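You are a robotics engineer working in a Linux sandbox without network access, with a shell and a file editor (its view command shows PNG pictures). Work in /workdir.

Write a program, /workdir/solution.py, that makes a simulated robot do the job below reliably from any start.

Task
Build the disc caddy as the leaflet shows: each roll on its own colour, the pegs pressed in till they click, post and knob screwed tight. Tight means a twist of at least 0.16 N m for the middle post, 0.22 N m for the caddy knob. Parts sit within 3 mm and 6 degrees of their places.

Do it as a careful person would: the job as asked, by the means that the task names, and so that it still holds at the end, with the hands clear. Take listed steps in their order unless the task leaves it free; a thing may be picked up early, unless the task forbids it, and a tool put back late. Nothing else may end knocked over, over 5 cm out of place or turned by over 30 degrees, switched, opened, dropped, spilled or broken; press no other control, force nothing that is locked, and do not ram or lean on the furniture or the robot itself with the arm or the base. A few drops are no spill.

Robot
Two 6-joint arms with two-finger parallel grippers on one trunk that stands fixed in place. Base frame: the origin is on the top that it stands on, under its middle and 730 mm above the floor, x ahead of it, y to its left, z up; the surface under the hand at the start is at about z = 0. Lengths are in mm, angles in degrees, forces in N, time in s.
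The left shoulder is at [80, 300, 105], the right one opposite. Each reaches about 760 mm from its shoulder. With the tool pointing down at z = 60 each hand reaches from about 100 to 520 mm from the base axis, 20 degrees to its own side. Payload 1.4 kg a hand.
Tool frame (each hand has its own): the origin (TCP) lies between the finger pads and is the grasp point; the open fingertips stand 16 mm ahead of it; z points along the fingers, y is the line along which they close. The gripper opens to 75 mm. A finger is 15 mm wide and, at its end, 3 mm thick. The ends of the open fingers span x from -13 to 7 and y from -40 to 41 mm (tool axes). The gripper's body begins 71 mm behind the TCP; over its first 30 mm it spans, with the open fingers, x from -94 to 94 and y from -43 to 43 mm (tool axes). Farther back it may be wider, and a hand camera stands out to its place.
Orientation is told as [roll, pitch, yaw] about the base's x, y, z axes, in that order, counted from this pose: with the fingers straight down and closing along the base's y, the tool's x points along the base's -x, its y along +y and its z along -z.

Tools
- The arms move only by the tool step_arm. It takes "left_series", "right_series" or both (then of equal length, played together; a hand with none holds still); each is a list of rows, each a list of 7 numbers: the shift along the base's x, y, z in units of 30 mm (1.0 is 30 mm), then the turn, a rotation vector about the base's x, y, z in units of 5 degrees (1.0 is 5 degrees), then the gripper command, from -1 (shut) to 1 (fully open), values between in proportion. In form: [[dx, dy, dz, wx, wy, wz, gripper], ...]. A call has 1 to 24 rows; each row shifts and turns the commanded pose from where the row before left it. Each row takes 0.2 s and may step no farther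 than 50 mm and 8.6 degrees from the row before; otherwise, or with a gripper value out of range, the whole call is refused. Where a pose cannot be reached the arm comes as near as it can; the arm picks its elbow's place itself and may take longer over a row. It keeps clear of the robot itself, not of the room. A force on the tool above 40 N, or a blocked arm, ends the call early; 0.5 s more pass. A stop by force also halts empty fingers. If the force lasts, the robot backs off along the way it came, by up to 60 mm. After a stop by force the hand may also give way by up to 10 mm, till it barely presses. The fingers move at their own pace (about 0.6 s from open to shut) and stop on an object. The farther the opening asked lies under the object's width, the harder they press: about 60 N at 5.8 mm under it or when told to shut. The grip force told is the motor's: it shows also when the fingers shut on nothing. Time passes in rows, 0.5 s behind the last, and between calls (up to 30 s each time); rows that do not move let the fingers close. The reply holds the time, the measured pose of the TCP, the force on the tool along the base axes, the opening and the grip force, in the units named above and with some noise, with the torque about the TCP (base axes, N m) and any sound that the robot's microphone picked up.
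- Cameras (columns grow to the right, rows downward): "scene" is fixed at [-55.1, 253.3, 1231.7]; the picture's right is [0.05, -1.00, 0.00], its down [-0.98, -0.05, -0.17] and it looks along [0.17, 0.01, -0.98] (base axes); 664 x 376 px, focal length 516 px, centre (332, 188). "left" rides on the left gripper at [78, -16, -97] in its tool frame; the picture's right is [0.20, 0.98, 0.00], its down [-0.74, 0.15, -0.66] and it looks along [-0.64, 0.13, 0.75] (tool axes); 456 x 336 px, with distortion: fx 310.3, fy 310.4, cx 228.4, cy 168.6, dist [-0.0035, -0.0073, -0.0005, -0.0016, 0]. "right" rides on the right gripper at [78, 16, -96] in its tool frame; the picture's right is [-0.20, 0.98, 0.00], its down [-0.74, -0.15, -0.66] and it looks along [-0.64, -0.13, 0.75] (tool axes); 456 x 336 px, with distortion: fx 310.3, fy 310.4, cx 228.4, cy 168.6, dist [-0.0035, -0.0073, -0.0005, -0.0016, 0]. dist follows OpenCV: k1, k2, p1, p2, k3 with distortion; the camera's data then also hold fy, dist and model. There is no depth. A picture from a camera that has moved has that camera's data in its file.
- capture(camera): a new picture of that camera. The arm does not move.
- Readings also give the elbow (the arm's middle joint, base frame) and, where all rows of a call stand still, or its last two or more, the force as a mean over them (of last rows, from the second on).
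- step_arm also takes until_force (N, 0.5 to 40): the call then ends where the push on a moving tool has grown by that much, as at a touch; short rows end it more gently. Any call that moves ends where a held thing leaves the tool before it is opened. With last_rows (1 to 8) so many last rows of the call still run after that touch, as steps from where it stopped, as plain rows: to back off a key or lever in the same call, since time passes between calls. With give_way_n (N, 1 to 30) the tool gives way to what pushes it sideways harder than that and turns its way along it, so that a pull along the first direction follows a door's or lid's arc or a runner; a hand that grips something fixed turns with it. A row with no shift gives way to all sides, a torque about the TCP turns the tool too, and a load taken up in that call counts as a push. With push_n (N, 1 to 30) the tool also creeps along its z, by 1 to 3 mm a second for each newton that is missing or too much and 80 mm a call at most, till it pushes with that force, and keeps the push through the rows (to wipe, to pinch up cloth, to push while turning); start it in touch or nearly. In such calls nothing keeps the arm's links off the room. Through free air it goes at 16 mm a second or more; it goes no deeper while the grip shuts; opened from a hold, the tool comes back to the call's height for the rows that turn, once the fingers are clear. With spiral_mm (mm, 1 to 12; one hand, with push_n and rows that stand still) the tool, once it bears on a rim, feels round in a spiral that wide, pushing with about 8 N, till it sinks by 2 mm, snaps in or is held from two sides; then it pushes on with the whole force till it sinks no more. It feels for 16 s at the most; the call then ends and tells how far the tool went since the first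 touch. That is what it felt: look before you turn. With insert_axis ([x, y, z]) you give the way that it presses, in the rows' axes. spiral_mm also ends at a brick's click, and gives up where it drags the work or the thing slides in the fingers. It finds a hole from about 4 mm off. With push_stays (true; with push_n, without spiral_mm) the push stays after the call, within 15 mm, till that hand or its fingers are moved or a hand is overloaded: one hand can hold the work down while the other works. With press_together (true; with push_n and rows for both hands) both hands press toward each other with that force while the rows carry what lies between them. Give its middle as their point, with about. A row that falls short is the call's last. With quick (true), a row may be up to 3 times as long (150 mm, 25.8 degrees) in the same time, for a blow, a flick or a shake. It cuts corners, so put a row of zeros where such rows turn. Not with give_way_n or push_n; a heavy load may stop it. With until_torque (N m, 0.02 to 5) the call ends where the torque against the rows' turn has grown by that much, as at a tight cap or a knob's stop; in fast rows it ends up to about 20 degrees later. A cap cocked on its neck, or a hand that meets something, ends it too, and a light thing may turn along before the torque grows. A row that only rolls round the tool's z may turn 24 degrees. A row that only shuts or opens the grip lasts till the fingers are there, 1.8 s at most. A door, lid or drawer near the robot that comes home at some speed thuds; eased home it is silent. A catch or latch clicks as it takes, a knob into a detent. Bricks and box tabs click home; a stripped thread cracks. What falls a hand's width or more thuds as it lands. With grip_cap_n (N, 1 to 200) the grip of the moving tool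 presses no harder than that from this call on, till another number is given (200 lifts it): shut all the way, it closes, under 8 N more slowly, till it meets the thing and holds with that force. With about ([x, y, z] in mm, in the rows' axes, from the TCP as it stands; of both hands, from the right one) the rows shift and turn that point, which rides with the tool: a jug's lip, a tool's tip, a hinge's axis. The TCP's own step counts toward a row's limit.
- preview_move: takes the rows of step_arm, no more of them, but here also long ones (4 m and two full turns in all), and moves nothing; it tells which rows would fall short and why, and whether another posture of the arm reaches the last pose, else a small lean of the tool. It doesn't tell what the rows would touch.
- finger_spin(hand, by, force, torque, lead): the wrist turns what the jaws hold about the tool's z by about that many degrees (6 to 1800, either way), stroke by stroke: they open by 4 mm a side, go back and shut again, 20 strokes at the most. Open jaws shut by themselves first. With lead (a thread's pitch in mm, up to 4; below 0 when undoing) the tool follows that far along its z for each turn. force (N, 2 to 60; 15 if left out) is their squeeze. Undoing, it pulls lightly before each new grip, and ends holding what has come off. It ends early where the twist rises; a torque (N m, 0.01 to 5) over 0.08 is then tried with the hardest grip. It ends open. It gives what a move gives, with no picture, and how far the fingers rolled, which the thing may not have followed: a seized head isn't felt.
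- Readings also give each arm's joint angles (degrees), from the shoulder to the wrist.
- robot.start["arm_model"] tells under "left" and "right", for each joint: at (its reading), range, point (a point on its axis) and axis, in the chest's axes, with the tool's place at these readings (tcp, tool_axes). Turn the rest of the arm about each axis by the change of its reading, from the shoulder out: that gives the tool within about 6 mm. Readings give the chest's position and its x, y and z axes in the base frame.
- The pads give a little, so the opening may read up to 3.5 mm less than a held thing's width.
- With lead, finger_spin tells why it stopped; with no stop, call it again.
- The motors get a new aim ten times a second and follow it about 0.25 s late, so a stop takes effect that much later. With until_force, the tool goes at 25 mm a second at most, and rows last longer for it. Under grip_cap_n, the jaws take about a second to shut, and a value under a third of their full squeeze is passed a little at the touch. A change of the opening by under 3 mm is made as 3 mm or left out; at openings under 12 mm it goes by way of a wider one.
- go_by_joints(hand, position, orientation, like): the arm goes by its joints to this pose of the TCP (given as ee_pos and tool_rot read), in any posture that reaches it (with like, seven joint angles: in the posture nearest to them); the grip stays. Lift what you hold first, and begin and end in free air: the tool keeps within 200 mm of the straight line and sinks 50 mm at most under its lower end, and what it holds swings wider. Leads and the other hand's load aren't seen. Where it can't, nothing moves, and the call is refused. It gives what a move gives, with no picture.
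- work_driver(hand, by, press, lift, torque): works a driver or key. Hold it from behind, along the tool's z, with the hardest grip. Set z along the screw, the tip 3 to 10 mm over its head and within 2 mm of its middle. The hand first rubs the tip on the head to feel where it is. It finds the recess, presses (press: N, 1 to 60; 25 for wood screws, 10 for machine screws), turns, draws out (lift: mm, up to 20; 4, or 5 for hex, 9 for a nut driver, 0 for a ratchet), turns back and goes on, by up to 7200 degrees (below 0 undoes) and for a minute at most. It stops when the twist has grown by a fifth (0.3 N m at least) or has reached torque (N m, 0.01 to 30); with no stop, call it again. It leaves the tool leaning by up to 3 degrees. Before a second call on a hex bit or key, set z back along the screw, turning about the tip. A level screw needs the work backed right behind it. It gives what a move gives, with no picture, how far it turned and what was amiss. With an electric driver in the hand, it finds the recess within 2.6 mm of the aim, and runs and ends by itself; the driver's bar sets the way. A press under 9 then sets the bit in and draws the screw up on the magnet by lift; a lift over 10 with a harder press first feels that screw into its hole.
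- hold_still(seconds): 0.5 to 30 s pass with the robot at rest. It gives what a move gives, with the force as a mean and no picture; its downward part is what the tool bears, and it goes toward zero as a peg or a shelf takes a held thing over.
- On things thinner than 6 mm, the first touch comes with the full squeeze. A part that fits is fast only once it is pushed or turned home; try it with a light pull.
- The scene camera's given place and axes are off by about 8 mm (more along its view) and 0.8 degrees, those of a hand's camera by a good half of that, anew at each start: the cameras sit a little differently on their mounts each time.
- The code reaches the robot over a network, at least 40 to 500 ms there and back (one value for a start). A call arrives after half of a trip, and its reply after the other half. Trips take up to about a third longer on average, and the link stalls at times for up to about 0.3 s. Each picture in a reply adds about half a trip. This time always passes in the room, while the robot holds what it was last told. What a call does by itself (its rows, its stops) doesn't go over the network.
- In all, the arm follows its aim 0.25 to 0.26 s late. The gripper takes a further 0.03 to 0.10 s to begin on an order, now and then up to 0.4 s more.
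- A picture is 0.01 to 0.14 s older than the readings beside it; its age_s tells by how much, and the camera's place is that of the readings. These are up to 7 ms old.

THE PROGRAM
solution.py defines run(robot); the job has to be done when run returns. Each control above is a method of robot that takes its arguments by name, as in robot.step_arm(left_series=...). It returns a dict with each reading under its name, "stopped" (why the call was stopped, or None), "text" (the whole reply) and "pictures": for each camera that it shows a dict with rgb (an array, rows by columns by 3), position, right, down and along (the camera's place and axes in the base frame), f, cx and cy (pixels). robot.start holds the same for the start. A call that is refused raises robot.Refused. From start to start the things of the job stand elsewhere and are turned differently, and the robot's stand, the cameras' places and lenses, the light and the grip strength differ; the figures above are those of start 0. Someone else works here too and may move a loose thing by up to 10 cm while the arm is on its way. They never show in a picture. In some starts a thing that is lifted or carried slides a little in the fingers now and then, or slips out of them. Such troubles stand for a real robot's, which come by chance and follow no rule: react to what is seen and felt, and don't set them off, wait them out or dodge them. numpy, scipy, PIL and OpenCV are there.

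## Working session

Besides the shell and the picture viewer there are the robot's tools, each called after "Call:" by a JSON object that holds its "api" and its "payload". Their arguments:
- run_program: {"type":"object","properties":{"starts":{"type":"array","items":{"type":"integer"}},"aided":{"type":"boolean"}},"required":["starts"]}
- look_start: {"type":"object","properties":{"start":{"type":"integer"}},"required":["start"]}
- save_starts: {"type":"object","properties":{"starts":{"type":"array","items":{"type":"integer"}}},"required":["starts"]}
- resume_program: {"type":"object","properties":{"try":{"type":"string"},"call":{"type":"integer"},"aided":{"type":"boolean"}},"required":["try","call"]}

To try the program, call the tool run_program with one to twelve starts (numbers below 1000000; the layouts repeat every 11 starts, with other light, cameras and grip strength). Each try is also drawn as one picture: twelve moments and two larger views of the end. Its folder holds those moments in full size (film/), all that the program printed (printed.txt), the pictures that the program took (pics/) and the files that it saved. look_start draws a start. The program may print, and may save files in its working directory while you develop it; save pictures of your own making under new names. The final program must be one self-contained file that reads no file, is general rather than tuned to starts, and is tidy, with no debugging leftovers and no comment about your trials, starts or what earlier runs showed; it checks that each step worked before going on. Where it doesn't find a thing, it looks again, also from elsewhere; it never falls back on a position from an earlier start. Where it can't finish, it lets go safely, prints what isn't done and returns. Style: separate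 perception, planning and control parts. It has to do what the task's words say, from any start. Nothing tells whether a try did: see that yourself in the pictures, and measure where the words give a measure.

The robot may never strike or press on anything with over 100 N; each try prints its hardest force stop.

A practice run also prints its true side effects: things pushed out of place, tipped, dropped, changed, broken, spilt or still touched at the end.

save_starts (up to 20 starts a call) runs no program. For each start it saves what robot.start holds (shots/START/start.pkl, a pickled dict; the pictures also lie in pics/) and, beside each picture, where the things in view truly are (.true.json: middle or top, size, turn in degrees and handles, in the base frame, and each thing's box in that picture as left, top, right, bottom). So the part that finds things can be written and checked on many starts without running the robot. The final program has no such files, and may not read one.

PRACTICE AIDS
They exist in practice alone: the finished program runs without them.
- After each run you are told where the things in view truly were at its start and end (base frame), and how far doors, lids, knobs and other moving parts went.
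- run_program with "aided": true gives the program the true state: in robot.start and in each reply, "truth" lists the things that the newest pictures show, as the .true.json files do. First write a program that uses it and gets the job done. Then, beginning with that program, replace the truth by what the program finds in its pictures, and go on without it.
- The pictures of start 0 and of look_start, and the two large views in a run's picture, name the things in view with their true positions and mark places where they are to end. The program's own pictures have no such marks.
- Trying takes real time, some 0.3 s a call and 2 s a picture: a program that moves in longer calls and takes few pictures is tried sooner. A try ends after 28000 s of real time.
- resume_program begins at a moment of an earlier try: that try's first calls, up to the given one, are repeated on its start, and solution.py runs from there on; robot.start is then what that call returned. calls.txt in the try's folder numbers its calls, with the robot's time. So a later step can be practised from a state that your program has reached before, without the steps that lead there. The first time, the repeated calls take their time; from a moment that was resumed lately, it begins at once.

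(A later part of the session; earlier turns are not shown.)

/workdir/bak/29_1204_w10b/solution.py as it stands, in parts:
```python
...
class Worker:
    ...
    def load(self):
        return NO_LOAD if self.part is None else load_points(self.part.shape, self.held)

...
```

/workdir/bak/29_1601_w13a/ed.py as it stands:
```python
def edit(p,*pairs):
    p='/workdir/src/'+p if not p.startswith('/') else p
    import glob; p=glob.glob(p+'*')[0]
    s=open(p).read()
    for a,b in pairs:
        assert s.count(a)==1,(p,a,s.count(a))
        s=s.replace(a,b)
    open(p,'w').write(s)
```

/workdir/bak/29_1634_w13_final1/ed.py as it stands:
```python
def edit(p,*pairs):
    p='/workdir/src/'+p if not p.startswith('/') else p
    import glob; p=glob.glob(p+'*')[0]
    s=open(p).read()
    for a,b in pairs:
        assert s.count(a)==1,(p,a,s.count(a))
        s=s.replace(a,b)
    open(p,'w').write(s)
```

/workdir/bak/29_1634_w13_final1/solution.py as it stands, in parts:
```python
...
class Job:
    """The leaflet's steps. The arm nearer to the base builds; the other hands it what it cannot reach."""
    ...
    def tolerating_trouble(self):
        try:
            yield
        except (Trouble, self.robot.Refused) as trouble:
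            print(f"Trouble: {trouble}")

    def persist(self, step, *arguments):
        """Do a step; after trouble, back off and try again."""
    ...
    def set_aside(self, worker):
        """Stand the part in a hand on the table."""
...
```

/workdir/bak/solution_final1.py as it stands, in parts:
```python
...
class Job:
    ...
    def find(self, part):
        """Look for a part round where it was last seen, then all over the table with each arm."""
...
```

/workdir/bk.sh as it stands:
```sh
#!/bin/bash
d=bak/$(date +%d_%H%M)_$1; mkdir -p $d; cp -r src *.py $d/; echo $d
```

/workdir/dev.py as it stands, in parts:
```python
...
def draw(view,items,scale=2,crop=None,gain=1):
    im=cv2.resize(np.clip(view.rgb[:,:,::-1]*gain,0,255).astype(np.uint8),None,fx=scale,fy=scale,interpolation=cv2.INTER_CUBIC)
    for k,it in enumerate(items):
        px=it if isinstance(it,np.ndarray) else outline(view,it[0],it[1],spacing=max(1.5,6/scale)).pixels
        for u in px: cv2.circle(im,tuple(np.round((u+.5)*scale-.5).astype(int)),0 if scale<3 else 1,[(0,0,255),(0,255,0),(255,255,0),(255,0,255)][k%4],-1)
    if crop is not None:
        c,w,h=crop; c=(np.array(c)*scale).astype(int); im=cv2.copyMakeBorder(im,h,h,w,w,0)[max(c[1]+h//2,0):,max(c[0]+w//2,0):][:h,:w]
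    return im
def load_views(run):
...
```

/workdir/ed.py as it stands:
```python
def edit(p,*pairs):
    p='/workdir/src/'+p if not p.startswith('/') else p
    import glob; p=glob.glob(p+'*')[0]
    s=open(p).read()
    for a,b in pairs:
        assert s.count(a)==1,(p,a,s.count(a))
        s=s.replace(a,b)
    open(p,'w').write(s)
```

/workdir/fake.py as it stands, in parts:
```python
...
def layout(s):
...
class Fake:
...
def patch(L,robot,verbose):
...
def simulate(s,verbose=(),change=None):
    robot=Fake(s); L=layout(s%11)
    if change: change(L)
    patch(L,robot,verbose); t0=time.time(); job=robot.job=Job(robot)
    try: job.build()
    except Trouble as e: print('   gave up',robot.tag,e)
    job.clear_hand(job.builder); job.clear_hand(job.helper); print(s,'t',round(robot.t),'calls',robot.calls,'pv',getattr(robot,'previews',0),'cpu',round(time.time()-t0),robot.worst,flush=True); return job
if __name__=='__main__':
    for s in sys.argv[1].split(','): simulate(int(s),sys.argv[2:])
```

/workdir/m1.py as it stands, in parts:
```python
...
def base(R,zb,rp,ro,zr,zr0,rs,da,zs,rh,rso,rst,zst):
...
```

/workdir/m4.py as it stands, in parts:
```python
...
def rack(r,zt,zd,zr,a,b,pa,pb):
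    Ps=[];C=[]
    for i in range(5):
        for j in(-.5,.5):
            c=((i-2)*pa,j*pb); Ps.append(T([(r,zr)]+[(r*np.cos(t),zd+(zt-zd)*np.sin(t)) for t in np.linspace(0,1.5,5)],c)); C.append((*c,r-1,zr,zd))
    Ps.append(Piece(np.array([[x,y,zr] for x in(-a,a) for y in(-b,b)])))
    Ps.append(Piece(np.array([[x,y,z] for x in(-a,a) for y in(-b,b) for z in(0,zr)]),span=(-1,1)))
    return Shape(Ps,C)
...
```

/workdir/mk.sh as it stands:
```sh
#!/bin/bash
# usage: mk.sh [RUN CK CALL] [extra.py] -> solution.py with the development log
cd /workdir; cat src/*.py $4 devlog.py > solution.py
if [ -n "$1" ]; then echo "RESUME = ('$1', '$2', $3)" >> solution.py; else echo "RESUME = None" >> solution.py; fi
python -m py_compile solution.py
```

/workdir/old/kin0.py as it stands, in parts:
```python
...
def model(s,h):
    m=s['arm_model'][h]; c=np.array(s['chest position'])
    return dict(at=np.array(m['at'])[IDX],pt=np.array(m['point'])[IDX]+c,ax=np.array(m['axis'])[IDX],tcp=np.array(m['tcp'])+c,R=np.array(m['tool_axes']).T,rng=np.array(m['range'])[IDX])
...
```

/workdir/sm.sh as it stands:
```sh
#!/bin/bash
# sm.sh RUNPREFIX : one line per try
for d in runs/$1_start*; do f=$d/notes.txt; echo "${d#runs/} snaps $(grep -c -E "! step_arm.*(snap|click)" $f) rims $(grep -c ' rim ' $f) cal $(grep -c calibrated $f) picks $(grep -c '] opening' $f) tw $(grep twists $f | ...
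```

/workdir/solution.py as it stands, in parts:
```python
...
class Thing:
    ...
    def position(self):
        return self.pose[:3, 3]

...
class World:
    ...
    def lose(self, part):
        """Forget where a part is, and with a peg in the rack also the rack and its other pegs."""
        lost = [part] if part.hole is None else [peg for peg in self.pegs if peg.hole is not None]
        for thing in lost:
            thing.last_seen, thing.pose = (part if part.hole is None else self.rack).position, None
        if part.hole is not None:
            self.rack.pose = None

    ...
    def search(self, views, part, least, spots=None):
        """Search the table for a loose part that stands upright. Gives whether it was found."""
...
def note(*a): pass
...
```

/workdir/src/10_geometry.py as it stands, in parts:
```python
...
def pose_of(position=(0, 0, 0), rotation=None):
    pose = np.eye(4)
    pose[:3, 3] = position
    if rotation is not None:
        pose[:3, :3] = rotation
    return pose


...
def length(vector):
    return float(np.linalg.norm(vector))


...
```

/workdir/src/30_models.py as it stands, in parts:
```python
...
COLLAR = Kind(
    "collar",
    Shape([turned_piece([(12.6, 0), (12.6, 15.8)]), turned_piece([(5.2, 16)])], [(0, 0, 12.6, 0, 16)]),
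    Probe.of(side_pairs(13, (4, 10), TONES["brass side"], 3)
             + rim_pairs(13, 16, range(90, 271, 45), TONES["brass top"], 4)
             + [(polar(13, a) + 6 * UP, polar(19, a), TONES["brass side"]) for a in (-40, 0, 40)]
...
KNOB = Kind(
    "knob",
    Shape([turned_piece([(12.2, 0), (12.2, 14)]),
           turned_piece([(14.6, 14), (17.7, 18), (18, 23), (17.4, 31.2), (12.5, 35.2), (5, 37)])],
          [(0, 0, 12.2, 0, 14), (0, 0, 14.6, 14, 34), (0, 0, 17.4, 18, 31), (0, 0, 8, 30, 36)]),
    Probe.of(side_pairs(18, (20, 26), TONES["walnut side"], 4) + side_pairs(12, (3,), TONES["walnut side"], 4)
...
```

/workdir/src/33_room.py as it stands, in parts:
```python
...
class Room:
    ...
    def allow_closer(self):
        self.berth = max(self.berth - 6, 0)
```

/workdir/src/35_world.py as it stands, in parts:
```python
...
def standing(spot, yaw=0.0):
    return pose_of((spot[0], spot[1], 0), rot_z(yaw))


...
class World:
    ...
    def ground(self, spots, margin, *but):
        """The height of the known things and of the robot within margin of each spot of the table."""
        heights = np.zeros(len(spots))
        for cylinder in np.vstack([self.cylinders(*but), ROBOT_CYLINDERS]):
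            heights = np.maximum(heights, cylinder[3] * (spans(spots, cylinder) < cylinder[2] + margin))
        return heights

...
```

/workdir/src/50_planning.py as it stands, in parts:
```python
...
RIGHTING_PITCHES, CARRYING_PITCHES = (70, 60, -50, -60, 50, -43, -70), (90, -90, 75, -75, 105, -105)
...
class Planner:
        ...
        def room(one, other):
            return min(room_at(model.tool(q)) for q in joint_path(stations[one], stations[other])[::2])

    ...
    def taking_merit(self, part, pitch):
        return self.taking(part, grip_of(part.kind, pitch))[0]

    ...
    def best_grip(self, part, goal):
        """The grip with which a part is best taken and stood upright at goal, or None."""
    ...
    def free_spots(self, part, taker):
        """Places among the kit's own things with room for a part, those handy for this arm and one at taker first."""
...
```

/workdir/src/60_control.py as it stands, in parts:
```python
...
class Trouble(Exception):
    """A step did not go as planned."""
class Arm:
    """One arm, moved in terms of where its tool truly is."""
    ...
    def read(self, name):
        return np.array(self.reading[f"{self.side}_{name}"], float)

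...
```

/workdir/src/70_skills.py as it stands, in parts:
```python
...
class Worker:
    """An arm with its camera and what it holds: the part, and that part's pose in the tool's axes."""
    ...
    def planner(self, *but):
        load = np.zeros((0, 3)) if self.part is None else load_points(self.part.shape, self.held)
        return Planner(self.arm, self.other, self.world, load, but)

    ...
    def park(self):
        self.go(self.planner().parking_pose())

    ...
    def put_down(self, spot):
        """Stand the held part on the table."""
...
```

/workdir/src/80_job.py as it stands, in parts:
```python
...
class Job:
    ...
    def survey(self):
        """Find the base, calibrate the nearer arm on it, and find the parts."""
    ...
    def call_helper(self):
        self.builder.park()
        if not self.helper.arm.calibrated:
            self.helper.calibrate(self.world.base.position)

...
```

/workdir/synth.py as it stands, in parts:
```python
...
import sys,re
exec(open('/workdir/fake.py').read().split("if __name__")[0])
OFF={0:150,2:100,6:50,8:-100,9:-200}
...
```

Call:
{"api": "run_program", "payload": {"starts": [142], "aided": true}}

```text
start 142: the program ran to its end; ended at 62 s after 169 calls; force stops 0; side effects: none; picture: runs/065_start142/film.png
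truly, at the start (base frame, mm): caddy base middle [297.0, 262.0, 18.0], turned -93.0 degrees; disc roll middle [290.0, 10.0, 24.0], turned 77.0 degrees; disc roll middle [125.0, 133.0, 24.0], turned 101.0 degrees; disc roll middle [273.0, 84.0, 24.0], turned 86.0 degrees; disc roll middle [187.0, 2.0, 24.0], turned 50.0 degrees; disc roll middle [384.0, 95.0, 24.0], turned 72.0 degrees; caddy lid middle [433.0, 531.0, 13.0], turned 90.0 degrees; brass collar middle [352.0, -2.0, 8.0], turned 79.0 degrees; guide peg middle [121.0, 588.0, 48.0], turned 108.0 degrees; guide peg middle [133.0, 550.0, 48.0], turned 108.0 degrees; guide peg middle [146.0, 512.0, 48.0], turned 108.0 degrees; guide peg middle [158.0, 474.0, 48.0], turned 108.0 degrees; middle post middle [436.0, -24.0, 72.0], turned 111.0 degrees; caddy knob middle [132.0, -75.0, 19.0], turned 62.0 degrees; blossom disc middle [381.0, -288.0, 35.0], turned -90.0 degrees; blossom disc middle [343.0, -288.0, 35.0], turned -90.0 degrees
truly, at the end (base frame, mm): caddy base middle [297.0, 262.0, 18.0], turned -93.0 degrees; disc roll middle [290.0, 10.0, 24.0], turned 77.0 degrees; disc roll middle [125.0, 133.0, 24.0], turned 101.0 degrees; disc roll middle [273.0, 84.0, 24.0], turned 86.0 degrees; disc roll middle [187.0, 2.0, 24.0], turned 50.0 degrees; disc roll middle [384.0, 95.0, 24.0], turned 72.0 degrees; caddy lid middle [433.0, 531.0, 13.0], turned 90.0 degrees; brass collar middle [352.0, -2.0, 8.0], turned 79.0 degrees; guide peg middle [121.0, 588.0, 48.0], turned 108.0 degrees; guide peg middle [133.0, 550.0, 48.0], turned 108.0 degrees; guide peg middle [146.0, 512.0, 48.0], turned 108.0 degrees; guide peg middle [158.0, 474.0, 48.0], turned 108.0 degrees; middle post middle [436.0, -24.0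, 72.0], turned 111.0 degrees; caddy knob middle [132.0, -75.0, 19.0], turned 62.0 degrees; blossom disc middle [381.0, -288.0, 35.0], turned -90.0 degrees; blossom disc middle [343.0, -288.0, 35.0], turned -90.0 degrees
169
```

```bash
cd /workdir && cp bak/solution_final1.py solution.py && python - <<'P'
import pickle,re
o=pickle.load(open('runs/065_start142/mast.pkl','rb'))
for side,foot,yaw,pitch,roll,cl,m,t in o:
    if foot!=(67,-49): continue
    s=re.search(r'row ([\d, ]+)\((.*?); short by ([\d.]+) mm and ([\d.]+)',t)
    print(side,yaw,pitch,roll,round(cl),round(m),'OK' if not s else (s[1],s[2][:45],s[3],s[4]), t[t.find('it does'):][:90] if 'it does' in t else '')
from collections import Counter
print(Counter((x[0],x[1],'every row' in x[-1]) for x in o))
print([x[:5] for x in o if 'every row' in x[-1]])
P
```

```text
left -180 45 0 5 6 ('1, 2 ', 'row 1: joint 4 at its end (1 is at the should', '105.0', '40.0') 
left -165 30 -20 0 8 ('1, 2, 3 ', 'row 1: joint 4 at its end (1 is at the should', '192.0', '65.0') 
left -165 45 -20 0 8 ('1, 2, 3 ', 'row 1: joint 4 at its end (1 is at the should', '174.0', '58.0') 
left -75 -15 -20 3 9 ('1, 2 ', 'row 1: joint 4 at its end (1 is at the should', '190.0', '32.0') 
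left -75 0 -20 4 30 ('1 ', 'row 1: joint 4 at its end (1 is at the should', '24.0', '4.0') 
left -60 -15 -20 3 18 ('1, 2 ', 'row 1: joint 4 at its end (1 is at the should', '140.0', '20.0') 
left -45 -30 -20 16 8 ('1, 2 ', 'row 1: joint 4 at its end (1 is at the should', '261.0', '33.0') 
left -30 -30 0 10 4 ('1, 2 ', 'row 1: joint 4 at its end (1 is at the should', '251.0', '22.0') 
left -30 -30 -20 11 20 ('1, 2 ', 'row 1: joint 4 at its end (1 is at the should', '190.0', '20.0') 
left -15 -30 0 8 13 ('1, 2 ', 'row 1: joint 4 at its end (1 is at the should', '226.0', '16.0') 
left -15 -30 -20 2 34 ('1 ', 'row 1: joint 4 at its end (1 is at the should', '23.0', '2.0') 
left 0 -45 0 3 17 ('1, 2 ', 'row 1: joint 4 at its end (1 is at the should', '308.0', '30.0') 
left 0 -30 0 3 24 ('1 ', 'row 1: joint 4 at its end (1 is at the should', '155.0', '10.0') 
left 0 0 20 5 3 ('1, 2 ', 'row 1: joint 4 at its end (1 is at the should', '157.0', '7.0') 
right -180 45 20 4 3 ('1, 2 ', 'row 1: joint 4 at its end (1 is at the should', '197.0', '118.0') 
right -45 -45 0 16 20 OK 
right -45 -30 0 10 11 OK 
right -45 -30 -20 16 15 OK 
right -45 -30 20 9 9 OK 
right -30 -45 0 17 35 OK 
right -30 -30 0 10 30 OK 
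right -30 -30 -20 11 26 OK 
right -30 -30 20 16 21 OK 
right -15 -45 0 10 33 ('1 ', 'row 1: joint 4 at its end (1 is at the should', '142.0', '23.0') 
right -15 -30 0 8 36 OK 
right -15 -30 -20 2 18 ('1 ', 'row 1: joint 4 at its end (1 is at the should', '121.0', '16.0') 
right -15 -30 20 10 30 OK 
right 0 -45 0 3 22 ('1 ', 'row 1: joint 4 at its end (1 is at the should', '193.0', '29.0') 
right 0 -30 0 3 28 OK 
right 0 -30 20 3 40 OK 
right 0 -15 20 4 35 OK 
right 0 0 20 5 31 OK 
right 105 30 20 1 38 OK 
right 105 45 0 4 17 ('2, 3 ', "row 2: the arm would meet the robot's body", '13.0', '0.0') it does with the tool turned by [-14.0, -4.0, 0.0] degrees about the base axes)
right 105 45 -20 2 12 ('2, 3 ', "row 2: the arm would meet the robot's body", '37.0', '0.0') it does with the tool turned by [-14.0, 4.0, 3.0] degrees about the base axes)
right 105 45 20 5 24 ('3 ', "row 3: the arm would meet the robot's body", '13.0', '0.0') it does with the tool turned by [-10.0, -10.0, -3.0] degrees about the base axes)
right 120 45 0 11 22 OK 
right 120 45 -20 11 11 OK 
right 120 45 20 11 33 OK 
right 135 45 0 18 29 OK 
right 135 45 -20 18 14 OK 
right 135 45 20 18 40 OK 
right 150 45 0 20 37 ('1 ', 'row 1: joint 6 at its end (1 is at the should', '9.0', '5.0') 
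right 150 45 -20 19 21 ('1 ', 'row 1: joint 6 at its end (1 is at the should', '33.0', '20.0') 
right 150 45 20 19 26 ('1 ', 'row 1: joint 4 at its end (1 is at the should', '100.0', '52.0') 
right 165 45 0 13 16 ('1, 2 ', 'row 1: joint 4 at its end (1 is at the should', '66.0', '39.0') 
right 165 45 -20 13 13 ('1, 2 ', 'row 1: joint 6 at its end (1 is at the should', '66.0', '40.0') 
right 165 45 20 13 13 ('1, 2 ', 'row 1: joint 4 at its end (1 is at the should', '156.0', '86.0') 
Counter({('right', (40, -75), False): 34, ('right', (85, 0), False): 22, ('left', (85, 0), False): 21, ('right', (67, -49), True): 21, ('left', (85, 0), True): 20, ('right', (85, 0), True): 19, ('left', (67, -49), False): 14, ('right', (67, -49), False): 13, ('left', (40, -75), False): 4, ('right', (40, -75), True): 1})
[('left', (85, 0), -150, 45, 0), ('left', (85, 0), -150, 45, 20), ('left', (85, 0), -135, 30, -20), ('left', (85, 0), -135, 45, 0), ('left', (85, 0), -135, 45, -20), ('left', (85, 0), -45, -15, -20), ('left', (85, 0), -45, 0, -20), ('left', (85, 0), -30, -15, -20), ('left', (85, 0), -30, 0, -20), ('left', (85, 0), -30, 15, -20), ('left', (85, 0), -15, -30, -20), ('left', (85, 0), 0, -30, -20), ('left', (85, 0), 15, -30, 0), ('left', (85, 0), 15, -30, -20), ('left', (85, 0), 30, -45, 0), ('left', (85, 0), 30, -30, 0), ('left', (85, 0), 45, -45, 0), ('left', (85, 0), 45, -30, 0), ('left', (85, 0), 45, -30, 20), ('left', (85, 0), 45, -15, 20), ('right', (67, -49), -45, -45, 0), ('right', (67, -49), -45, -30, 0), ('right', (67, -49), -45, -30, -20), ('right', (67, -49), -45, -30, 20), ('right', (67, -49), -30, -45, 0), ('right', (67, -49), -30, -30, 0), ('right', (67, -49), -30, -30, -20), ('right', (67, -49), -30, -30, 20), ('right', (67, -49), -15, -30, 0), ('right', (67, -49), -15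, -30, 20), ('right', (67, -49), 0, -30, 0), ('right', (67, -49), 0, -30, 20), ('right', (67, -49), 0, -15, 20), ('right', (67, -49), 0, 0, 20), ('right', (67, -49), 105, 30, 20), ('right', (67, -49), 120, 45, 0), ('right', (67, -49), 120, 45, -20), ('right', (67, -49), 120, 45, 20), ('right', (67, -49), 135, 45, 0), ('right', (67, -49), 135, 45, -20), ('right', (67, -49), 135, 45, 20), ('right', (85, 0), -45, -45, 0), ('right', (85, 0), -45, -30, 0), ('right', (85, 0), -45, -15, -20), ('right', (85, 0), -30, -45, 0), ('right', (85, 0), -30, -30, 0), ('right', (85, 0), -15, -30, 0), ('right', (85, 0), -15, -30, 20), ('right', (85, 0), 0, -30, 20), ('right', (85, 0), 15, -30, 20), ('right', (85, 0), 30, -15, 20), ('right', (85, 0), 30, 0, 20), ('right', (85, 0), 30, 15, 20), ('right', (85, 0), 45, -15, 20), ('right', (85, 0), 45, 0, 20), ('right', (85, 0), 135, 30, 20), ('right', (85, 0), 135, 45, 0), ('right', (85, 0), 135, 45, 20), ('right', (85, 0), 150, 45, 0), ('right', (85, 0), 150, 45, -20), ('right', (40, -75), -30, -30, 0)]
```

```bash
cd /workdir && cat > t92.py <<'P'
exec(open('/workdir/fake.py').read().split("if __name__")[0])
robot=Fake(10); L=layout(10); patch(L,robot,()); job=robot.job=Job(robot); job.survey(); job.builder.park(); job.helper.park()
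w=job.world; w.room.leaflet_foot[:]=2000
keep=[w.base]
for p in w.parts: p.pose=None
w.rack.pose=None
STEEP=(42,50,-16,-24,-32,-42)
part={'knob':w.knob,'collar':w.collar,'roll':w.rolls['green'],'post':w.post,'lid':w.lid}[sys.argv[1]]
ys=np.arange(480,-161,-12)
print('    ',''.join('|' if abs(y)<6 or abs(y-300)<6 else ' ' for y in ys))
for x in np.arange(190,-1,-12):
    row=''
    for y in ys:
        spot=np.array([[x,y,0.]])
        if w.ground(spot,part.kind.radius+2)[0]>0: row+='#'; continue
        part.pose=standing(spot[0]); c=' '
        pls=[k.planner(part) for k in (job.builder,job.helper)]
        if any(pl.taking_merit(part,p)>0 for pl in pls for p in part.kind.pitches): c='.'
        elif any(pl.taking_merit(part,p)>0 for pl in pls for p in STEEP): c='+'
        else: c='X'
        row+=c; part.pose=None
    print('%4d'%x,row,flush=True)
P
(timeout 560 python t92.py knob > tmp/k.txt; timeout 280 python t92.py roll > tmp/r.txt) & (timeout 560 python t92.py collar > tmp/c.txt; timeout 280 python t92.py post > tmp/p.txt) & wait; tail -n 30 tmp/k.txt tmp/c.txt tmp/r.txt tmp/p.txt
```

```text
==> tmp/k.txt <==
                    |                        |             
 190 .............###########..............................
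 178 ...............#######................................
 166 ................XX....................................
 154 .............+++++....................................
 142 ...........+++XXX+++..................................
 130 ..........++XX###XX++.................................
 118 ........###############...............................
 106 .......#################..............................
  94 ......###################.............................
  82 .....#####################............................
  70 .....#####################...........+#####+..........
  58 .....#####################..........#########.........
  46 .....#####################.........###########........
  34 .....#####################........+###########+.......
  22 ......###################.........#############.......
  10 .......#################..........#############.......

==> tmp/c.txt <==
                    |                        |             
 190 ..............#########...............................
 178 ...............XX###..................................
 166 ................+X+...................................
 154 ..............+++.....................................
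 142 ...........+++XXX+++..................................
 130 ..........++XXXXXXX++.................................
 118 .........+XXX#####XXX+................................
 106 .......#################..............................
  94 ......###################.............................
  82 ......###################.............................
  70 .....#####################...........++###++..........
  58 .....#####################..........+#######+.........
  46 .....+###################X.........+#########+........
  34 ......###################.........+###########+.......
  22 ......+#################X.........+###########+.......
  10 ........###############...........+###########+.......

==> tmp/r.txt <==
                    |                        |             
 190 ............#############.............................
 178 ..............##########..............................
 166 .................####.................................
 154 ......................................................
 142 .............XXXXX....................................
 130 ...........X#######X..................................
 118 .......#################..............................
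 106 ......###################.............................
  94 .....#####################............................
  82 .....#####################.............###............
  70 ....#######################.........#########.........
  58 ....#######################........###########........
  46 ....#######################........###########........
  34 .....#####################........#############.......
  22 .....#####################........#############.......
  10 ......###################........###############......

==> tmp/p.txt <==
                    |                        |             
 190 ..............##########..............................
 178 .................####.................................
 166 ......................................................
 154 ......................................................
 142 .............+++++....................................
 130 ...........+XXXXXXX+..................................
 118 ..........+XX#####XX+.................................
 106 .......#################..............................
  94 ......###################.............................
  82 ......###################.............................
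  70 .....#####################.............###............
  58 .....#####################...........#######..........
  46 .....#####################..........#########.........
  34 ......###################..........###########........
  22 ......###################..........###########........
  10 ........###############...........#############.......
```

```bash
cd /workdir && python - <<'P'
from ed import edit
edit('50',("""RIGHTING_PITCHES, CARRYING_PITCHES = (70, 60, -50, -60, 50, -43, -70), (90, -90, 75, -75, 105, -105)
""","""RIGHTING_PITCHES, CARRYING_PITCHES = (70, 60, -50, -60, 50, -43, -70), (90, -90, 75, -75, 105, -105)
# Grips for getting a part out of a corner
STEEP_PITCHES = (-16, -24, -32, -40, 42, 50)
"""),
("""    def best_grip(self, part, goal):
        \"\"\"The grip with which a part is best taken and stood upright at goal, or None.\"\"\"
        kind, best, rank = part.kind, None, 0.0
        for k, pitch in enumerate(RIGHTING_PITCHES if part.lying else kind.pitches):
""","""    def best_grip(self, part, goal, steep=False):
        \"\"\"The grip with which a part is best taken and stood upright at goal, or None.\"\"\"
        kind, best, rank = part.kind, None, 0.0
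        for k, pitch in enumerate(STEEP_PITCHES if steep else RIGHTING_PITCHES if part.lying else kind.pitches):
"""))
edit('80',("""        \"\"\"Stand a part where the builder can take it to its seat.\"\"\"
        kind, builder = part.kind, self.builder.planner(part)
        for worker in (self.builder, self.helper):
            if worker is self.helper:
                self.call_helper()
            planner = worker.planner(part)
            for spot in planner.free_spots(part, builder.model.foot)[:25]:
                grip = planner.best_grip(part, spot)
                if grip is not None and builder.best_grip(replace(part, pose=pose_of(spot)), seat) is not None:
                    worker.pick(part, grip)
                    worker.put_down(spot)
                    return worker.park() if worker is self.helper else None
        self.world.room.allow_closer()
        raise Trouble(f"the {kind.name} is out of reach")
""","""        \"\"\"Stand a part where the builder can take it to its seat, if need be with a steeply leaning hand.\"\"\"
        def shift(worker, steep):
            planner = worker.planner(part)
            for spot in planner.free_spots(part, taker.model.foot)[:25]:
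                grip = planner.best_grip(part, spot, steep)
                if grip is not None and taker.best_grip(replace(part, pose=pose_of(spot)), seat) is not None:
                    worker.pick(part, grip)
                    worker.put_down(spot)
                    return True
            return False

        taker = self.builder.planner(part)
        for steep in (False, True):
            if shift(self.builder, steep):
                return
            self.call_helper()
            shifted_by_helper = shift(self.helper, steep)
            self.helper.park()
            if shifted_by_helper:
                return
        self.world.room.allow_closer()
        raise Trouble(f"the {part.kind.name} is out of reach")
"""))
P
cat > t93.py <<'P'
exec(open('/workdir/fake.py').read().split("if __name__")[0])
# the guard refuses the usual grips near the mast
_allows=Arm.allows
def allows(a,tools,opening):
    t=tools[-1]; pitch=math.degrees(math.asin(-t[2,0]))
    return length(t[:2,3])>100 or not -12<pitch<38
Arm.allows=allows
_pick=Worker.pick
def pick(w,part,grip):
    if part.kind is KNOB: print('pick',w.arm.side,part.position,round(math.degrees(math.asin(grip[0,2]))))
    return _pick(w,part,grip)
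Worker.pick=pick
xy=tuple(map(float,sys.argv[1].split(',')))
simulate(10,('TROUBLE',),lambda L:L.update(knob=xy))
P
timeout 280 python t93.py 67,-49 & timeout 280 python t93.py 80,20; wait
```

```text
pick left [ 67. -49.   0.] 32
pick left [140. -20.   0.] -20
10 t 973 calls 474 pv 0 cpu 59 {'joint': (1.7, 'blue roll', 151), 'hand': (6.1, 'yellow roll', 82), 'load': (8.0, 'peg', 316)}
pick left [80. 20.  0.] 32
pick left [360. 440.   0.] -20
10 t 973 calls 475 pv 0 cpu 61 {'joint': (1.7, 'blue roll', 151), 'hand': (6.1, 'yellow roll', 82), 'load': (7.7, 'knob', 425)}
```

```bash
cd /workdir && ./mk.sh && ./bk.sh w13b
```

```text
bak/29_1718_w13b
```

Call:
{"api": "run_program", "payload": {"starts": [142]}}

```text
start 142: the program ran to its end; ended at 1532 s after 886 calls; force stops 0; side effects: none; picture: runs/066_start142/film.png
truly, at the start (base frame, mm): caddy base middle [297.0, 262.0, 18.0], turned -93.0 degrees; disc roll middle [290.0, 10.0, 24.0], turned 77.0 degrees; disc roll middle [125.0, 133.0, 24.0], turned 101.0 degrees; disc roll middle [273.0, 84.0, 24.0], turned 86.0 degrees; disc roll middle [187.0, 2.0, 24.0], turned 50.0 degrees; disc roll middle [384.0, 95.0, 24.0], turned 72.0 degrees; caddy lid middle [433.0, 531.0, 13.0], turned 90.0 degrees; brass collar middle [352.0, -2.0, 8.0], turned 79.0 degrees; guide peg middle [121.0, 588.0, 48.0], turned 108.0 degrees; guide peg middle [133.0, 550.0, 48.0], turned 108.0 degrees; guide peg middle [146.0, 512.0, 48.0], turned 108.0 degrees; guide peg middle [158.0, 474.0, 48.0], turned 108.0 degrees; middle post middle [436.0, -24.0, 72.0], turned 111.0 degrees; caddy knob middle [132.0, -75.0, 19.0], turned 62.0 degrees; blossom disc middle [381.0, -288.0, 35.0],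 turned -90.0 degrees; blossom disc middle [343.0, -288.0, 35.0], turned -90.0 degrees
truly, at the end (base frame, mm): caddy base middle [297.0, 262.0, 18.0], turned -93.0 degrees; disc roll middle [238.0, 266.0, 46.0], turned -1.0 degrees; disc roll middle [275.0, 209.0, 46.0], turned 129.0 degrees; disc roll middle [341.0, 226.0, 46.0], turned 133.0 degrees; disc roll middle [346.0, 293.0, 46.0], turned 116.0 degrees; disc roll middle [283.0, 318.0, 46.0], turned 170.0 degrees; caddy lid middle [297.0, 262.0, 127.0], turned 49.0 degrees; brass collar middle [296.0, 262.0, 148.0], turned 117.0 degrees; guide peg middle [347.0, 190.0, 64.0], turned -35.0 degrees; guide peg middle [243.0, 192.0, 64.0], turned 41.0 degrees; guide peg middle [213.0, 291.0, 65.0], turned 61.0 degrees; guide peg middle [298.0, 350.0, 64.0], turned 53.0 degrees; guide peg middle [381.0, 288.0, 64.0], turned 79.0 degrees; guide peg middle [378.0, 227.0, 64.0], turned 42.0 degrees; guide peg middle [289.0, 174.0, 64.0], turned 17.0 degrees; guide peg middle [211.0, 243.0, 64.0], turned 22.0 degrees
Trouble: the knob is not where it was
The caddy is built.
```

```bash
cd /workdir && ./sm.sh 066; sed -n '/===== knob/,$p' runs/066_start142/notes.txt | grep -v -E "settle|stroke [0-9]" | sed 's/left hand would fall short//' | cut -c1-170 | awk '!/preview_move/ || c++<4' | head -50
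```

```text
066_start142 snaps 10 rims 1 cal 1 picks 19 tw  0.46  z -0.4 -0.16 0 [741 p124 t1184] TROUBLE the knob is not where it was 
[726 p122 t1169] ===== knob
[727 p122 t1169]   ! preview_move ['every row is in reach']
[728 p122 t1169]   ! preview_move ['every row is in reach']
[729 p122 t1169]   ! preview_move ['every row is in reach']
[730 p122 t1169]   ! preview_move ['every row is in reach']
[733 p122 t1169] grip knob 20 42
[738 p123 t1179] locate knob [-2.58  5.77  0.04] 0.94 51 0.63
[741 p124 t1184] locate knob [  0.44 -13.57   0.53] 0.22 22 0.08
[741 p124 t1184] TROUBLE the knob is not where it was
[749 p127 t1196] search knob [(157.0, -174.0, 0.0, 0.54), (237.0, -174.0, 0.0, 0.26)]
[751 p127 t1196] grip knob 34 36
[754 p128 t1203] locate knob [-2.87  5.04  0.05] 0.95 52 0.7
[758 p129 t1209] locate knob [-0.07  1.59  2.14] 0.8 93 0.49
[760 p130 t1212] locate knob [-0.07  0.63  2.52] 0.73 85 0.39
[760 p130 t1212] grasp miss 3.334838699829972 [-0.49 -0.22  0.06]
[764 p131 t1216] locate knob [-0.14 -0.27  2.14] 0.73 85 0.5
[764 p131 t1216] grasp miss 0.5884818007723488 [ 0.    0.07 -0.09]
[765 p131 t1218] opening 34.0 56.8 held [12.43 -0.26 30.7 ]
[766 p131 t1220] bring knob 1 twist 55
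[769 p132 t1228] held knob [ 0.48 -0.14 -0.88  0.03 -0.15 -0.  ] 0.66 56 [-1.25 -0.25  0.51  0.03 -6.15 -0.  ] 0.93 79
[769 p132 t1228] base [ 1.39  2.67  1.39  0.21 -0.58  0.63] 0.88 215
[771 p133 t1231] held knob [ 0.49 -0.1  -0.91  0.02 -0.18 -0.  ] 0.66 56 [-1.2  -0.21  0.46  0.02 -6.1  -0.  ] 0.92 79
[771 p133 t1231] base [-0.32  0.03  1.17  0.35 -0.63  0.05] 0.9 454
[772 p133 t1233] aligned 1.6 [-0.41 -0.2  16.87]
[773 p133 t1235] down 7 [ 0.9  -0.45  8.6 ] [ 2.2 -1.   2.5]
[774 p133 t1236] down 3 [ 1.22 -0.12  7.29] [ 1.3 -1.4  5.8]
[775 p133 t1242] started [-1.42 -2.46  6.89] [ 4.  -0.4  4.7]
[777 p133 t1245] strokes 51.475816762129966 -68.52418323787003 [-0.28  0.   -0.96]
[782 p134 t1254] base [-0.29 -0.52  0.95  0.42 -0.47 -0.38] 0.85 510
[782 p134 t1254] seated knob [ 0.68  0.54  7.05  0.29 -0.6  -0.  ] 0.97 102
[784 p135 t1257] base [-0.49 -0.5   0.33  0.13 -0.27 -0.03] 0.79 713
[784 p135 t1257] seated knob [ 0.5   0.29  6.89  0.27 -0.85 -0.  ] 0.97 111
[800 p136 t1301] base [-0.41  0.07  0.39  0.21 -0.19 -0.36] 0.8 710
[800 p136 t1301] seated knob [ 0.44  0.34  5.58  0.36 -0.86 -0.  ] 0.96 111
[817 p137 t1347] base [ 0.13 -0.53  0.63  0.12 -0.24  0.12] 0.78 730
[817 p137 t1347] seated knob [ 0.4   0.22  4.36  0.33 -0.69 -0.  ] 0.96 109
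[831 p138 t1390] base [-0.2   0.24  0.66  0.15 -0.21  0.04] 0.79 744
[831 p138 t1390] seated knob [ 0.4   0.23  3.09  0.43 -0.71 -0.  ] 0.95 108
[846 p139 t1434] base [-0.03  0.12  0.12  0.12 -0.17  0.04] 0.8 746
[846 p139 t1434] seated knob [ 0.43  0.19  1.79  0.29 -0.7  -0.  ] 0.96 110
[862 p140 t1479] base [ 0.1   0.07  0.45  0.24 -0.25 -0.07] 0.79 738
[862 p140 t1479] seated knob [-0.38 -0.18  0.73 -0.17  0.78 -0.  ] 0.85 97
[874 p140 t1513]   ! step_arm ['stopped in row 3 (left hand): the torque grew by the amount asked; the commanded pose is now the measured one']
[877 p141 t1515] base [-0.29  0.08  0.68  0.14 -0.15 -0.23] 0.79 756
[877 p141 t1515] seated knob [-0.41 -0.   -0.16  0.31  0.75 -0.  ] 0.95 104
[882 p141 t1526] twists [0.26 0.31 0.35 0.46]
[883 p141 t1527] CHECKPOINT 19 call 883
[886 p141 t1532] real 1199.7615582942963 cpu 112.303675857
```

```bash
cd /workdir && cat > x4.py <<'P'


def _build(self):
    self.persist(self.survey)
    w = self.world
    spots = {10: [(67, -49), (76, 22)], 5: [(72, -40), (58, -52)], 7: [(84, 0), (66, -40)], 4: [(62, -56), (70, -34)]}
    key = min({10: (297, 262), 5: (298, 257), 7: (281, 265), 4: (318, 265)}.items(), key=lambda kv: length(w.base.position[:2] - kv[1]) + 3 * 0)[0]
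    for part, spot in zip((w.knob, w.collar), spots[key]):
        spot = np.array([*spot, 0.0]); note('===== test', part.kind.name, spot)
        with self.tolerating_trouble():
            for worker in (self.builder, self.helper):
                if worker is self.helper: self.call_helper()
                grip = worker.planner(part).best_grip(part, spot, True)
                if grip is not None:
                    worker.pick(part, grip); worker.put_down(spot); worker.park(); break
            else:
                print('cannot place', part.kind.name, spot); self.helper.park(); continue
            note('===== placed', part.position)
            w.lose(part)
            self.persist(self.fetch, part)
            print('fetched', part.kind.name)
            self.set_aside(self.builder)
    raise Trouble('end of test')
Job.build = _build
P
./mk.sh "" "" "" x4.py && grep -c "end of test" solution.py
```

```text
1
```

Call:
{"api": "run_program", "payload": {"starts": [142,137,139,136], "aided": true}}

```text
start 142: the program ran to its end; ended at 390 s after 211 calls; force stops 0; side effects: none; picture: runs/067_start142/film.png
truly, at the start (base frame, mm): caddy base middle [297.0, 262.0, 18.0], turned -93.0 degrees; disc roll middle [290.0, 10.0, 24.0], turned 77.0 degrees; disc roll middle [125.0, 133.0, 24.0], turned 101.0 degrees; disc roll middle [273.0, 84.0, 24.0], turned 86.0 degrees; disc roll middle [187.0, 2.0, 24.0], turned 50.0 degrees; disc roll middle [384.0, 95.0, 24.0], turned 72.0 degrees; caddy lid middle [433.0, 531.0, 13.0], turned 90.0 degrees; brass collar middle [352.0, -2.0, 8.0], turned 79.0 degrees; guide peg middle [121.0, 588.0, 48.0], turned 108.0 degrees; guide peg middle [133.0, 550.0, 48.0], turned 108.0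 degrees; guide peg middle [146.0, 512.0, 48.0], turned 108.0 degrees; guide peg middle [158.0, 474.0, 48.0], turned 108.0 degrees; middle post middle [436.0, -24.0, 72.0], turned 111.0 degrees; caddy knob middle [132.0, -75.0, 19.0], turned 62.0 degrees; blossom disc middle [381.0, -288.0, 35.0], turned -90.0 degrees; blossom disc middle [343.0, -288.0, 35.0], turned -90.0 degrees
truly, at the end (base frame, mm): caddy base middle [297.0, 262.0, 18.0], turned -93.0 degrees; disc roll middle [290.0, 10.0, 24.0], turned 77.0 degrees; disc roll middle [125.0, 133.0, 24.0], turned 101.0 degrees; disc roll middle [273.0, 84.0, 24.0], turned 86.0 degrees; disc roll middle [187.0, 2.0, 24.0], turned 50.0 degrees; caddy lid middle [433.0, 531.0, 13.0], turned 90.0 degrees; brass collar middle [79.0, 14.0, 8.0], turned 70.0 degrees; guide peg middle [121.0, 588.0, 48.0], turned 108.0 degrees; guide peg middle [133.0, 550.0, 48.0], turned 108.0 degrees; guide peg middle [146.0, 512.0, 48.0], turned 108.0 degrees; middle post middle [436.0, -24.0, 72.0], turned 111.0 degrees; peg block middle [169.0, 519.0, 9.0], turned -72.0 degrees; blossom disc middle [229.0, -288.0, 35.0], turned -90.0 degrees; tree foot middle [305.0, -478.0, 16.0], turned -90.0 degrees; blossom disc middle [267.0, -288.0, 35.0], turned -90.0 degrees; blossom disc middle [305.0, -288.0, 35.0], turned -90.0 degrees
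fetched knob
Trouble: the collar is out of reach
Trouble: the collar is out of reach
Trouble: the collar is out of reach
Trouble: the collar is out of reach
Trouble: the collar is out of reach
Trouble: the collar is out of reach
Trouble: the collar is out of reach
Trouble: the collar is out of reach
Trouble: too many attempts at one step
Stopped: end of test
Not done: post, green roll, blue roll, pink roll, white roll, yellow roll, peg, peg, peg, peg, peg, peg, peg, peg, peg, peg, lid, collar, knob

start 137: the program ran to its end; ended at 268 s after 182 calls; force stops 0; side effects: none; picture: runs/067_start137/film.png
truly, at the start (base frame, mm): caddy base middle [298.0, 257.0, 18.0], turned -81.0 degrees; disc roll middle [337.0, -38.0, 24.0], turned 119.0 degrees; disc roll middle [122.0, 160.0, 24.0], turned 117.0 degrees; disc roll middle [252.0, 74.0, 24.0], turned 88.0 degrees; disc roll middle [156.0, 62.0, 24.0], turned 56.0 degrees; disc roll middle [370.0, 69.0, 24.0], turned 111.0 degrees; caddy lid middle [414.0, 531.0, 13.0], turned 82.0 degrees; brass collar middle [436.0, 86.0, 8.0], turned 100.0 degrees; guide peg middle [184.0, 581.0, 48.0], turned 58.0 degrees; guide peg middle [163.0, 548.0, 48.0], turned 58.0 degrees; guide peg middle [141.0, 514.0, 48.0], turned 58.0 degrees; guide peg middle [120.0, 480.0, 48.0], turned 58.0 degrees; guide peg middle [98.0, 447.0, 48.0], turned 58.0 degrees; guide peg middle [225.0, 556.0, 48.0], turned 58.0 degrees; guide peg middle [203.0, 522.0, 48.0], turned 58.0 degrees; guide peg middle [182.0, 488.0, 48.0], turned 58.0 degrees
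truly, at the end (base frame, mm): caddy base middle [298.0, 257.0, 18.0], turned -81.0 degrees; disc roll middle [337.0, -38.0, 24.0], turned 119.0 degrees; disc roll middle [122.0, 160.0, 24.0], turned 117.0 degrees; disc roll middle [252.0, 74.0, 24.0], turned 88.0 degrees; disc roll middle [156.0, 62.0, 24.0], turned 56.0 degrees; disc roll middle [370.0, 69.0, 24.0], turned 111.0 degrees; caddy lid middle [414.0, 531.0, 13.0], turned 82.0 degrees; brass collar middle [436.0, 86.0, 8.0], turned 100.0 degrees; guide peg middle [225.0, 556.0, 48.0], turned 58.0 degrees; guide peg middle [203.0, 522.0, 48.0], turned 58.0 degrees; guide peg middle [182.0, 488.0, 48.0], turned 58.0 degrees; middle post middle [437.0, -74.0, 72.0], turned 79.0 degrees; caddy knob middle [195.0, -15.0, 19.0], turned -78.0 degrees; peg block middle [162.0, 501.0, 9.0], turned -122.0 degrees; tree foot middle [305.0, -478.0, 16.0], turned -90.0 degrees; blossom disc middle [305.0, -288.0, 35.0], turned -90.0 degrees
fetched knob
Trouble: the collar is not where it was
Stopped: end of test
Not done: post, green roll, blue roll, pink roll, white roll, yellow roll, peg, peg, peg, peg, peg, peg, peg, peg, peg, peg, lid, collar, knob

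start 139: the program ran to its end; ended at 374 s after 264 calls; force stops 0; side effects: none; picture: runs/067_start139/film.png
truly, at the start (base frame, mm): caddy base middle [281.0, 265.0, 18.0], turned -92.0 degrees; disc roll middle [305.0, 21.0, 24.0], turned 81.0 degrees; disc roll middle [94.0, 136.0, 24.0], turned 126.0 degrees; disc roll middle [303.0, 98.0, 24.0], turned 82.0 degrees; disc roll middle [195.0, -8.0, 24.0], turned 98.0 degrees; disc roll middle [392.0, 84.0, 24.0], turned 108.0 degrees; caddy lid middle [406.0, 522.0, 13.0], turned 89.0 degrees; brass collar middle [399.0, 4.0, 8.0], turned 110.0 degrees; guide peg middle [151.0, 477.0, 48.0], turned 69.0 degrees; middle post middle [319.0, -95.0, 72.0], turned 92.0 degrees; caddy knob middle [183.0, -99.0, 19.0], turned 108.0 degrees; blossom disc middle [381.0, -288.0, 35.0], turned -90.0 degrees; blossom disc middle [343.0, -288.0, 35.0], turned -90.0 degrees; blossom disc middle [305.0, -288.0, 35.0], turned -90.0 degrees; blossom rack middle [305.0, -288.0, 12.0], turned -90.0 degrees; blossom disc middle [362.0, -188.0, 35.0], turned -90.0 degrees
truly, at the end (base frame, mm): caddy base middle [281.0, 265.0, 18.0], turned -92.0 degrees; disc roll middle [305.0, 21.0, 24.0], turned 81.0 degrees; disc roll middle [94.0, 136.0, 24.0], turned 126.0 degrees; disc roll middle [303.0, 98.0, 24.0], turned 82.0 degrees; disc roll middle [195.0, -8.0, 24.0], turned 98.0 degrees; disc roll middle [392.0, 84.0, 24.0], turned 108.0 degrees; caddy lid middle [406.0, 522.0, 13.0], turned 89.0 degrees; brass collar middle [391.0, 158.0, 8.0], turned -152.0 degrees; guide peg middle [151.0, 477.0, 48.0], turned 69.0 degrees; guide peg middle [196.0, 460.0, 48.0], turned 69.0 degrees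; middle post middle [319.0, -95.0, 72.0], turned 92.0 degrees; caddy knob middle [232.0, 57.0, 19.0], turned 145.0 degrees; blossom disc middle [229.0, -288.0, 35.0], turned -90.0 degrees; peg block middle [202.0, 543.0, 9.0], turned -111.0 degrees; tree foot middle [305.0, -478.0, 16.0], turned -90.0 degrees; blossom disc middle [267.0, -288.0, 35.0], turned -90.0 degrees
fetched knob
fetched collar
Stopped: end of test
Not done: post, green roll, blue roll, pink roll, white roll, yellow roll, peg, peg, peg, peg, peg, peg, peg, peg, peg, peg, lid, collar, knob

start 136: the program ran to its end; ended at 308 s after 202 calls; force stops 0; side effects: none; picture: runs/067_start136/film.png
truly, at the start (base frame, mm): caddy base middle [318.0, 265.0, 18.0], turned -88.0 degrees; disc roll middle [307.0, -5.0, 24.0], turned 89.0 degrees; disc roll middle [124.0, 135.0, 24.0], turned 84.0 degrees; disc roll middle [205.0, 107.0, 24.0], turned 104.0 degrees; disc roll middle [221.0, -4.0, 24.0], turned 100.0 degrees; disc roll middle [295.0, 74.0, 24.0], turned 96.0 degrees; caddy lid middle [432.0, 516.0, 13.0], turned 93.0 degrees; brass collar middle [397.0, 6.0, 8.0], turned 122.0 degrees; guide peg middle [171.0, 592.0, 48.0], turned 66.0 degrees; guide peg middle [155.0, 556.0, 48.0], turned 66.0 degrees; guide peg middle [138.0, 519.0, 48.0], turned 66.0 degrees; guide peg middle [122.0, 483.0, 48.0], turned 66.0 degrees; guide peg middle [105.0, 447.0, 48.0], turned 66.0 degrees; guide peg middle [215.0, 573.0, 48.0], turned 66.0 degrees; guide peg middle [199.0, 536.0, 48.0], turned 66.0 degrees; guide peg middle [182.0, 500.0, 48.0], turned 66.0 degrees
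truly, at the end (base frame, mm): caddy base middle [318.0, 265.0, 18.0], turned -88.0 degrees; disc roll middle [307.0, -5.0, 24.0], turned 89.0 degrees; disc roll middle [124.0, 135.0, 24.0], turned 84.0 degrees; disc roll middle [205.0, 107.0, 24.0], turned 104.0 degrees; disc roll middle [221.0, -4.0, 24.0], turned 100.0 degrees; disc roll middle [295.0, 74.0, 24.0], turned 96.0 degrees; caddy lid middle [432.0, 516.0, 13.0], turned 93.0 degrees; brass collar middle [397.0, 6.0, 8.0], turned 122.0 degrees; guide peg middle [215.0, 573.0, 48.0], turned 66.0 degrees; guide peg middle [199.0, 536.0, 48.0], turned 66.0 degrees; guide peg middle [182.0, 500.0, 48.0], turned 66.0 degrees; guide peg middle [166.0, 463.0, 48.0], turned 66.0 degrees; guide peg middle [149.0, 427.0, 48.0], turned 66.0 degrees; middle post middle [336.0, -73.0, 72.0], turned 68.0 degrees; caddy knob middle [281.0, 553.0, 19.0], turned -175.0 degrees; peg block middle [160.0, 510.0, 9.0], turned -114.0 degrees
fetched knob
cannot place collar [76. 22.  0.]
Stopped: end of test
Not done: post, green roll, blue roll, pink roll, white roll, yellow roll, peg, peg, peg, peg, peg, peg, peg, peg, peg, peg, lid, collar, knob
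```

```bash
cd /workdir && for s in 142 137 139 136; do echo "== $s"; grep -E "=====|TROUBLE|search (knob|collar)|locate (knob|collar)|opening|leant|thud|stopped" runs/067_start$s/notes.txt | grep -v preview | sed -n '3,$p' | cut -c1-120 | awk '{k=$0; sub(/^\[[^]]*\] /,"",k); if(k!=p) print k; p=k}' | sed -n '/=====/,$p' | grep -v -E "locate .* 0\.[89][0-9]* [0-9]+ " | head -24; done
```

```text
== 142
===== test knob [ 67. -49.   0.]
locate knob [-2.    4.25  0.6 ] 1.0 71 0.33
opening 34.6 56.5 held [-14.04  -0.32  30.6 ]
===== placed [ 66.87 -50.17   0.  ]
search knob [(67.0, -55.0, 0.0, 0.59), (54.0, -83.0, 0.0, 0.29)]
locate knob [-2.87  9.92  0.62] 1.0 71 0.38
opening 34.6 56.9 held [-13.86  -0.21  30.2 ]
opening 34.6 56.7 held [ 7.58  0.11 33.87]
===== test collar [76. 22.  0.]
locate collar [1.3  5.52 1.44] 0.76 64 0.44
opening 24.6 57.3 held [ 6.49  0.9  18.  ]
locate collar [-6.05 -5.61  2.16] 0.78 58 0.23
===== placed [69.95 16.39  0.  ]
search collar [(70.0, 9.0, 0.0, 0.46), (117.0, 161.0, 0.0, 0.05)]
TROUBLE the collar is out of reach
TROUBLE too many attempts at one step
== 137
===== test knob [ 72. -40.   0.]
locate knob [-3.63  1.11  3.25] 1.0 75 0.39
locate knob [ 0.43 -0.19  4.36] 1.0 90 0.41
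opening 34.5 58.6 held [-15.69  -0.17  31.96]
===== placed [ 69.9  -40.65   0.  ]
search knob [(67.0, -46.0, 0.0, 0.52), (62.0, -76.0, 0.0, 0.27)]
opening 34.5 57.2 held [-14.36  -0.    30.45]
locate knob [1.97 0.91 4.28] 1.0 87 0.38
opening 34.5 56.6 held [ 6.63  0.   33.62]
===== test collar [ 58. -52.   0.]
locate collar [0. 0. 0.] 0.0 0 0.0
TROUBLE the collar is not where it was
== 139
===== test knob [84.  0.  0.]
locate knob [0.57 0.53 2.86] 0.72 90 0.55
locate knob [-0.25 -0.2   2.25] 0.68 80 0.35
opening 34.0 55.5 held [18.92 -0.03 25.83]
locate knob [ 2.41 -0.24  2.66] 0.78 90 0.34
===== placed [86.41 -0.24  0.  ]
search knob [(81.0, -8.0, 0.0, 0.6), (71.0, 22.0, 0.0, 0.23)]
locate knob [1.15 0.61 1.41] 0.62 75 0.33
locate knob [-1.58  0.49  1.09] 0.59 70 0.33
opening 34.7 55.1 held [13.58  2.79 30.5 ]
locate knob [ 3.3  -3.22  1.59] 0.73 82 0.41
===== test collar [ 66. -40.   0.]
locate collar [-1.44  1.18  1.72] 0.62 48 0.23
opening 23.2 54.9 held [ 5.9  -0.17 17.96]
locate collar [3.79 3.13 0.44] 0.58 46 0.25
===== placed [ 69.79 -36.87   0.  ]
search collar [(70.0, -52.0, 0.0, 0.55), (230.0, -177.0, 0.0, 0.08)]
opening 25.1 54.5 held [ 6.3  -0.17 19.  ]
locate collar [2.71 3.58 2.05] 0.79 60 0.31
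opening 24.6 55.1 held [ 2.9   0.39 20.67]
== 136
===== test knob [ 67. -49.   0.]
locate knob [-1.03  0.31  3.03] 0.75 88 0.59
locate knob [-1.46  0.07  3.56] 0.68 81 0.35
opening 34.7 55.1 held [15.13  0.29 27.68]
locate knob [0.23 8.01 4.76] 0.71 79 0.34
===== placed [ 67.23 -40.99   0.  ]
search knob [(70.0, -56.0, 0.0, 0.55), (227.0, -181.0, 0.0, 0.27)]
locate knob [-2.82 -0.13  2.53] 0.77 89 0.52
locate knob [ 0.34 -1.04  3.63] 0.71 85 0.44
locate knob [-0.35  0.28  3.7 ] 0.71 84 0.36
opening 34.3 58.1 held [12.3  -0.2  29.99]
locate knob [1.47 6.63 3.67] 0.7 77 0.35
locate knob [0.24 1.09 1.88] 0.78 83 0.56
opening 34.0 55.9 held [ 7.71  0.4  33.53]
===== test collar [76. 22.  0.]
```

```bash
cd /workdir && grep -B4 -A1 "locate collar \[0. 0. 0.\]" runs/067_start137/notes.txt | cut -c1-140; grep "search collar" runs/067_start137/notes.txt | cut -c1-140; grep -l "out of reach" runs/0[4-6]*/printed.txt; python - <<'P'
exec(open('dev.py').read())
start,LOG,V=load_views('067_start137')
k=max(V); f=[e for e in LOG if e['kind']=='fit' and e['name']=='collar']; k=f[-1]['pic']; v=V[k]
print(k,v.eye,f[-1]['prior'][:3,3])
cv2.imwrite('tmp/c137.png',draw(v,[(COLLAR.shape,f[-1]['prior'])],scale=2))
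P
```

```text
[171 p45 t250]   ! preview_move ['right hand would fall short: row 1, 2, 3 (row 1: joint 4 at its end (1 is at the shoulder); short by 500.0
[172 p45 t250]   ! preview_move ['right hand would fall short: row 1, 2, 3 (row 1: joint 4 at its end (1 is at the shoulder); short by 497.0
[172 p45 t250] grip collar 42 21
[175 p46 t256] locate collar [-9.07  0.21 -0.13] 0.85 23 0.41
[178 p47 t260] locate collar [0. 0. 0.] 0.0 0 0.0
[178 p47 t260] TROUBLE the collar is not where it was
[48 p18 t68] search collar [(442.0, 75.0, 0.0, 0.3), (460.0, -92.0, 0.0, 0.16)]
runs/042_start32/printed.txt
runs/052_start3/printed.txt
runs/053_start3/printed.txt
runs/054_start3/printed.txt
runs/055_start10/printed.txt
runs/064_start142/printed.txt
runs/067_start142/printed.txt
47 [304.39  42.16  59.34] [433.43  75.21   0.  ]
```

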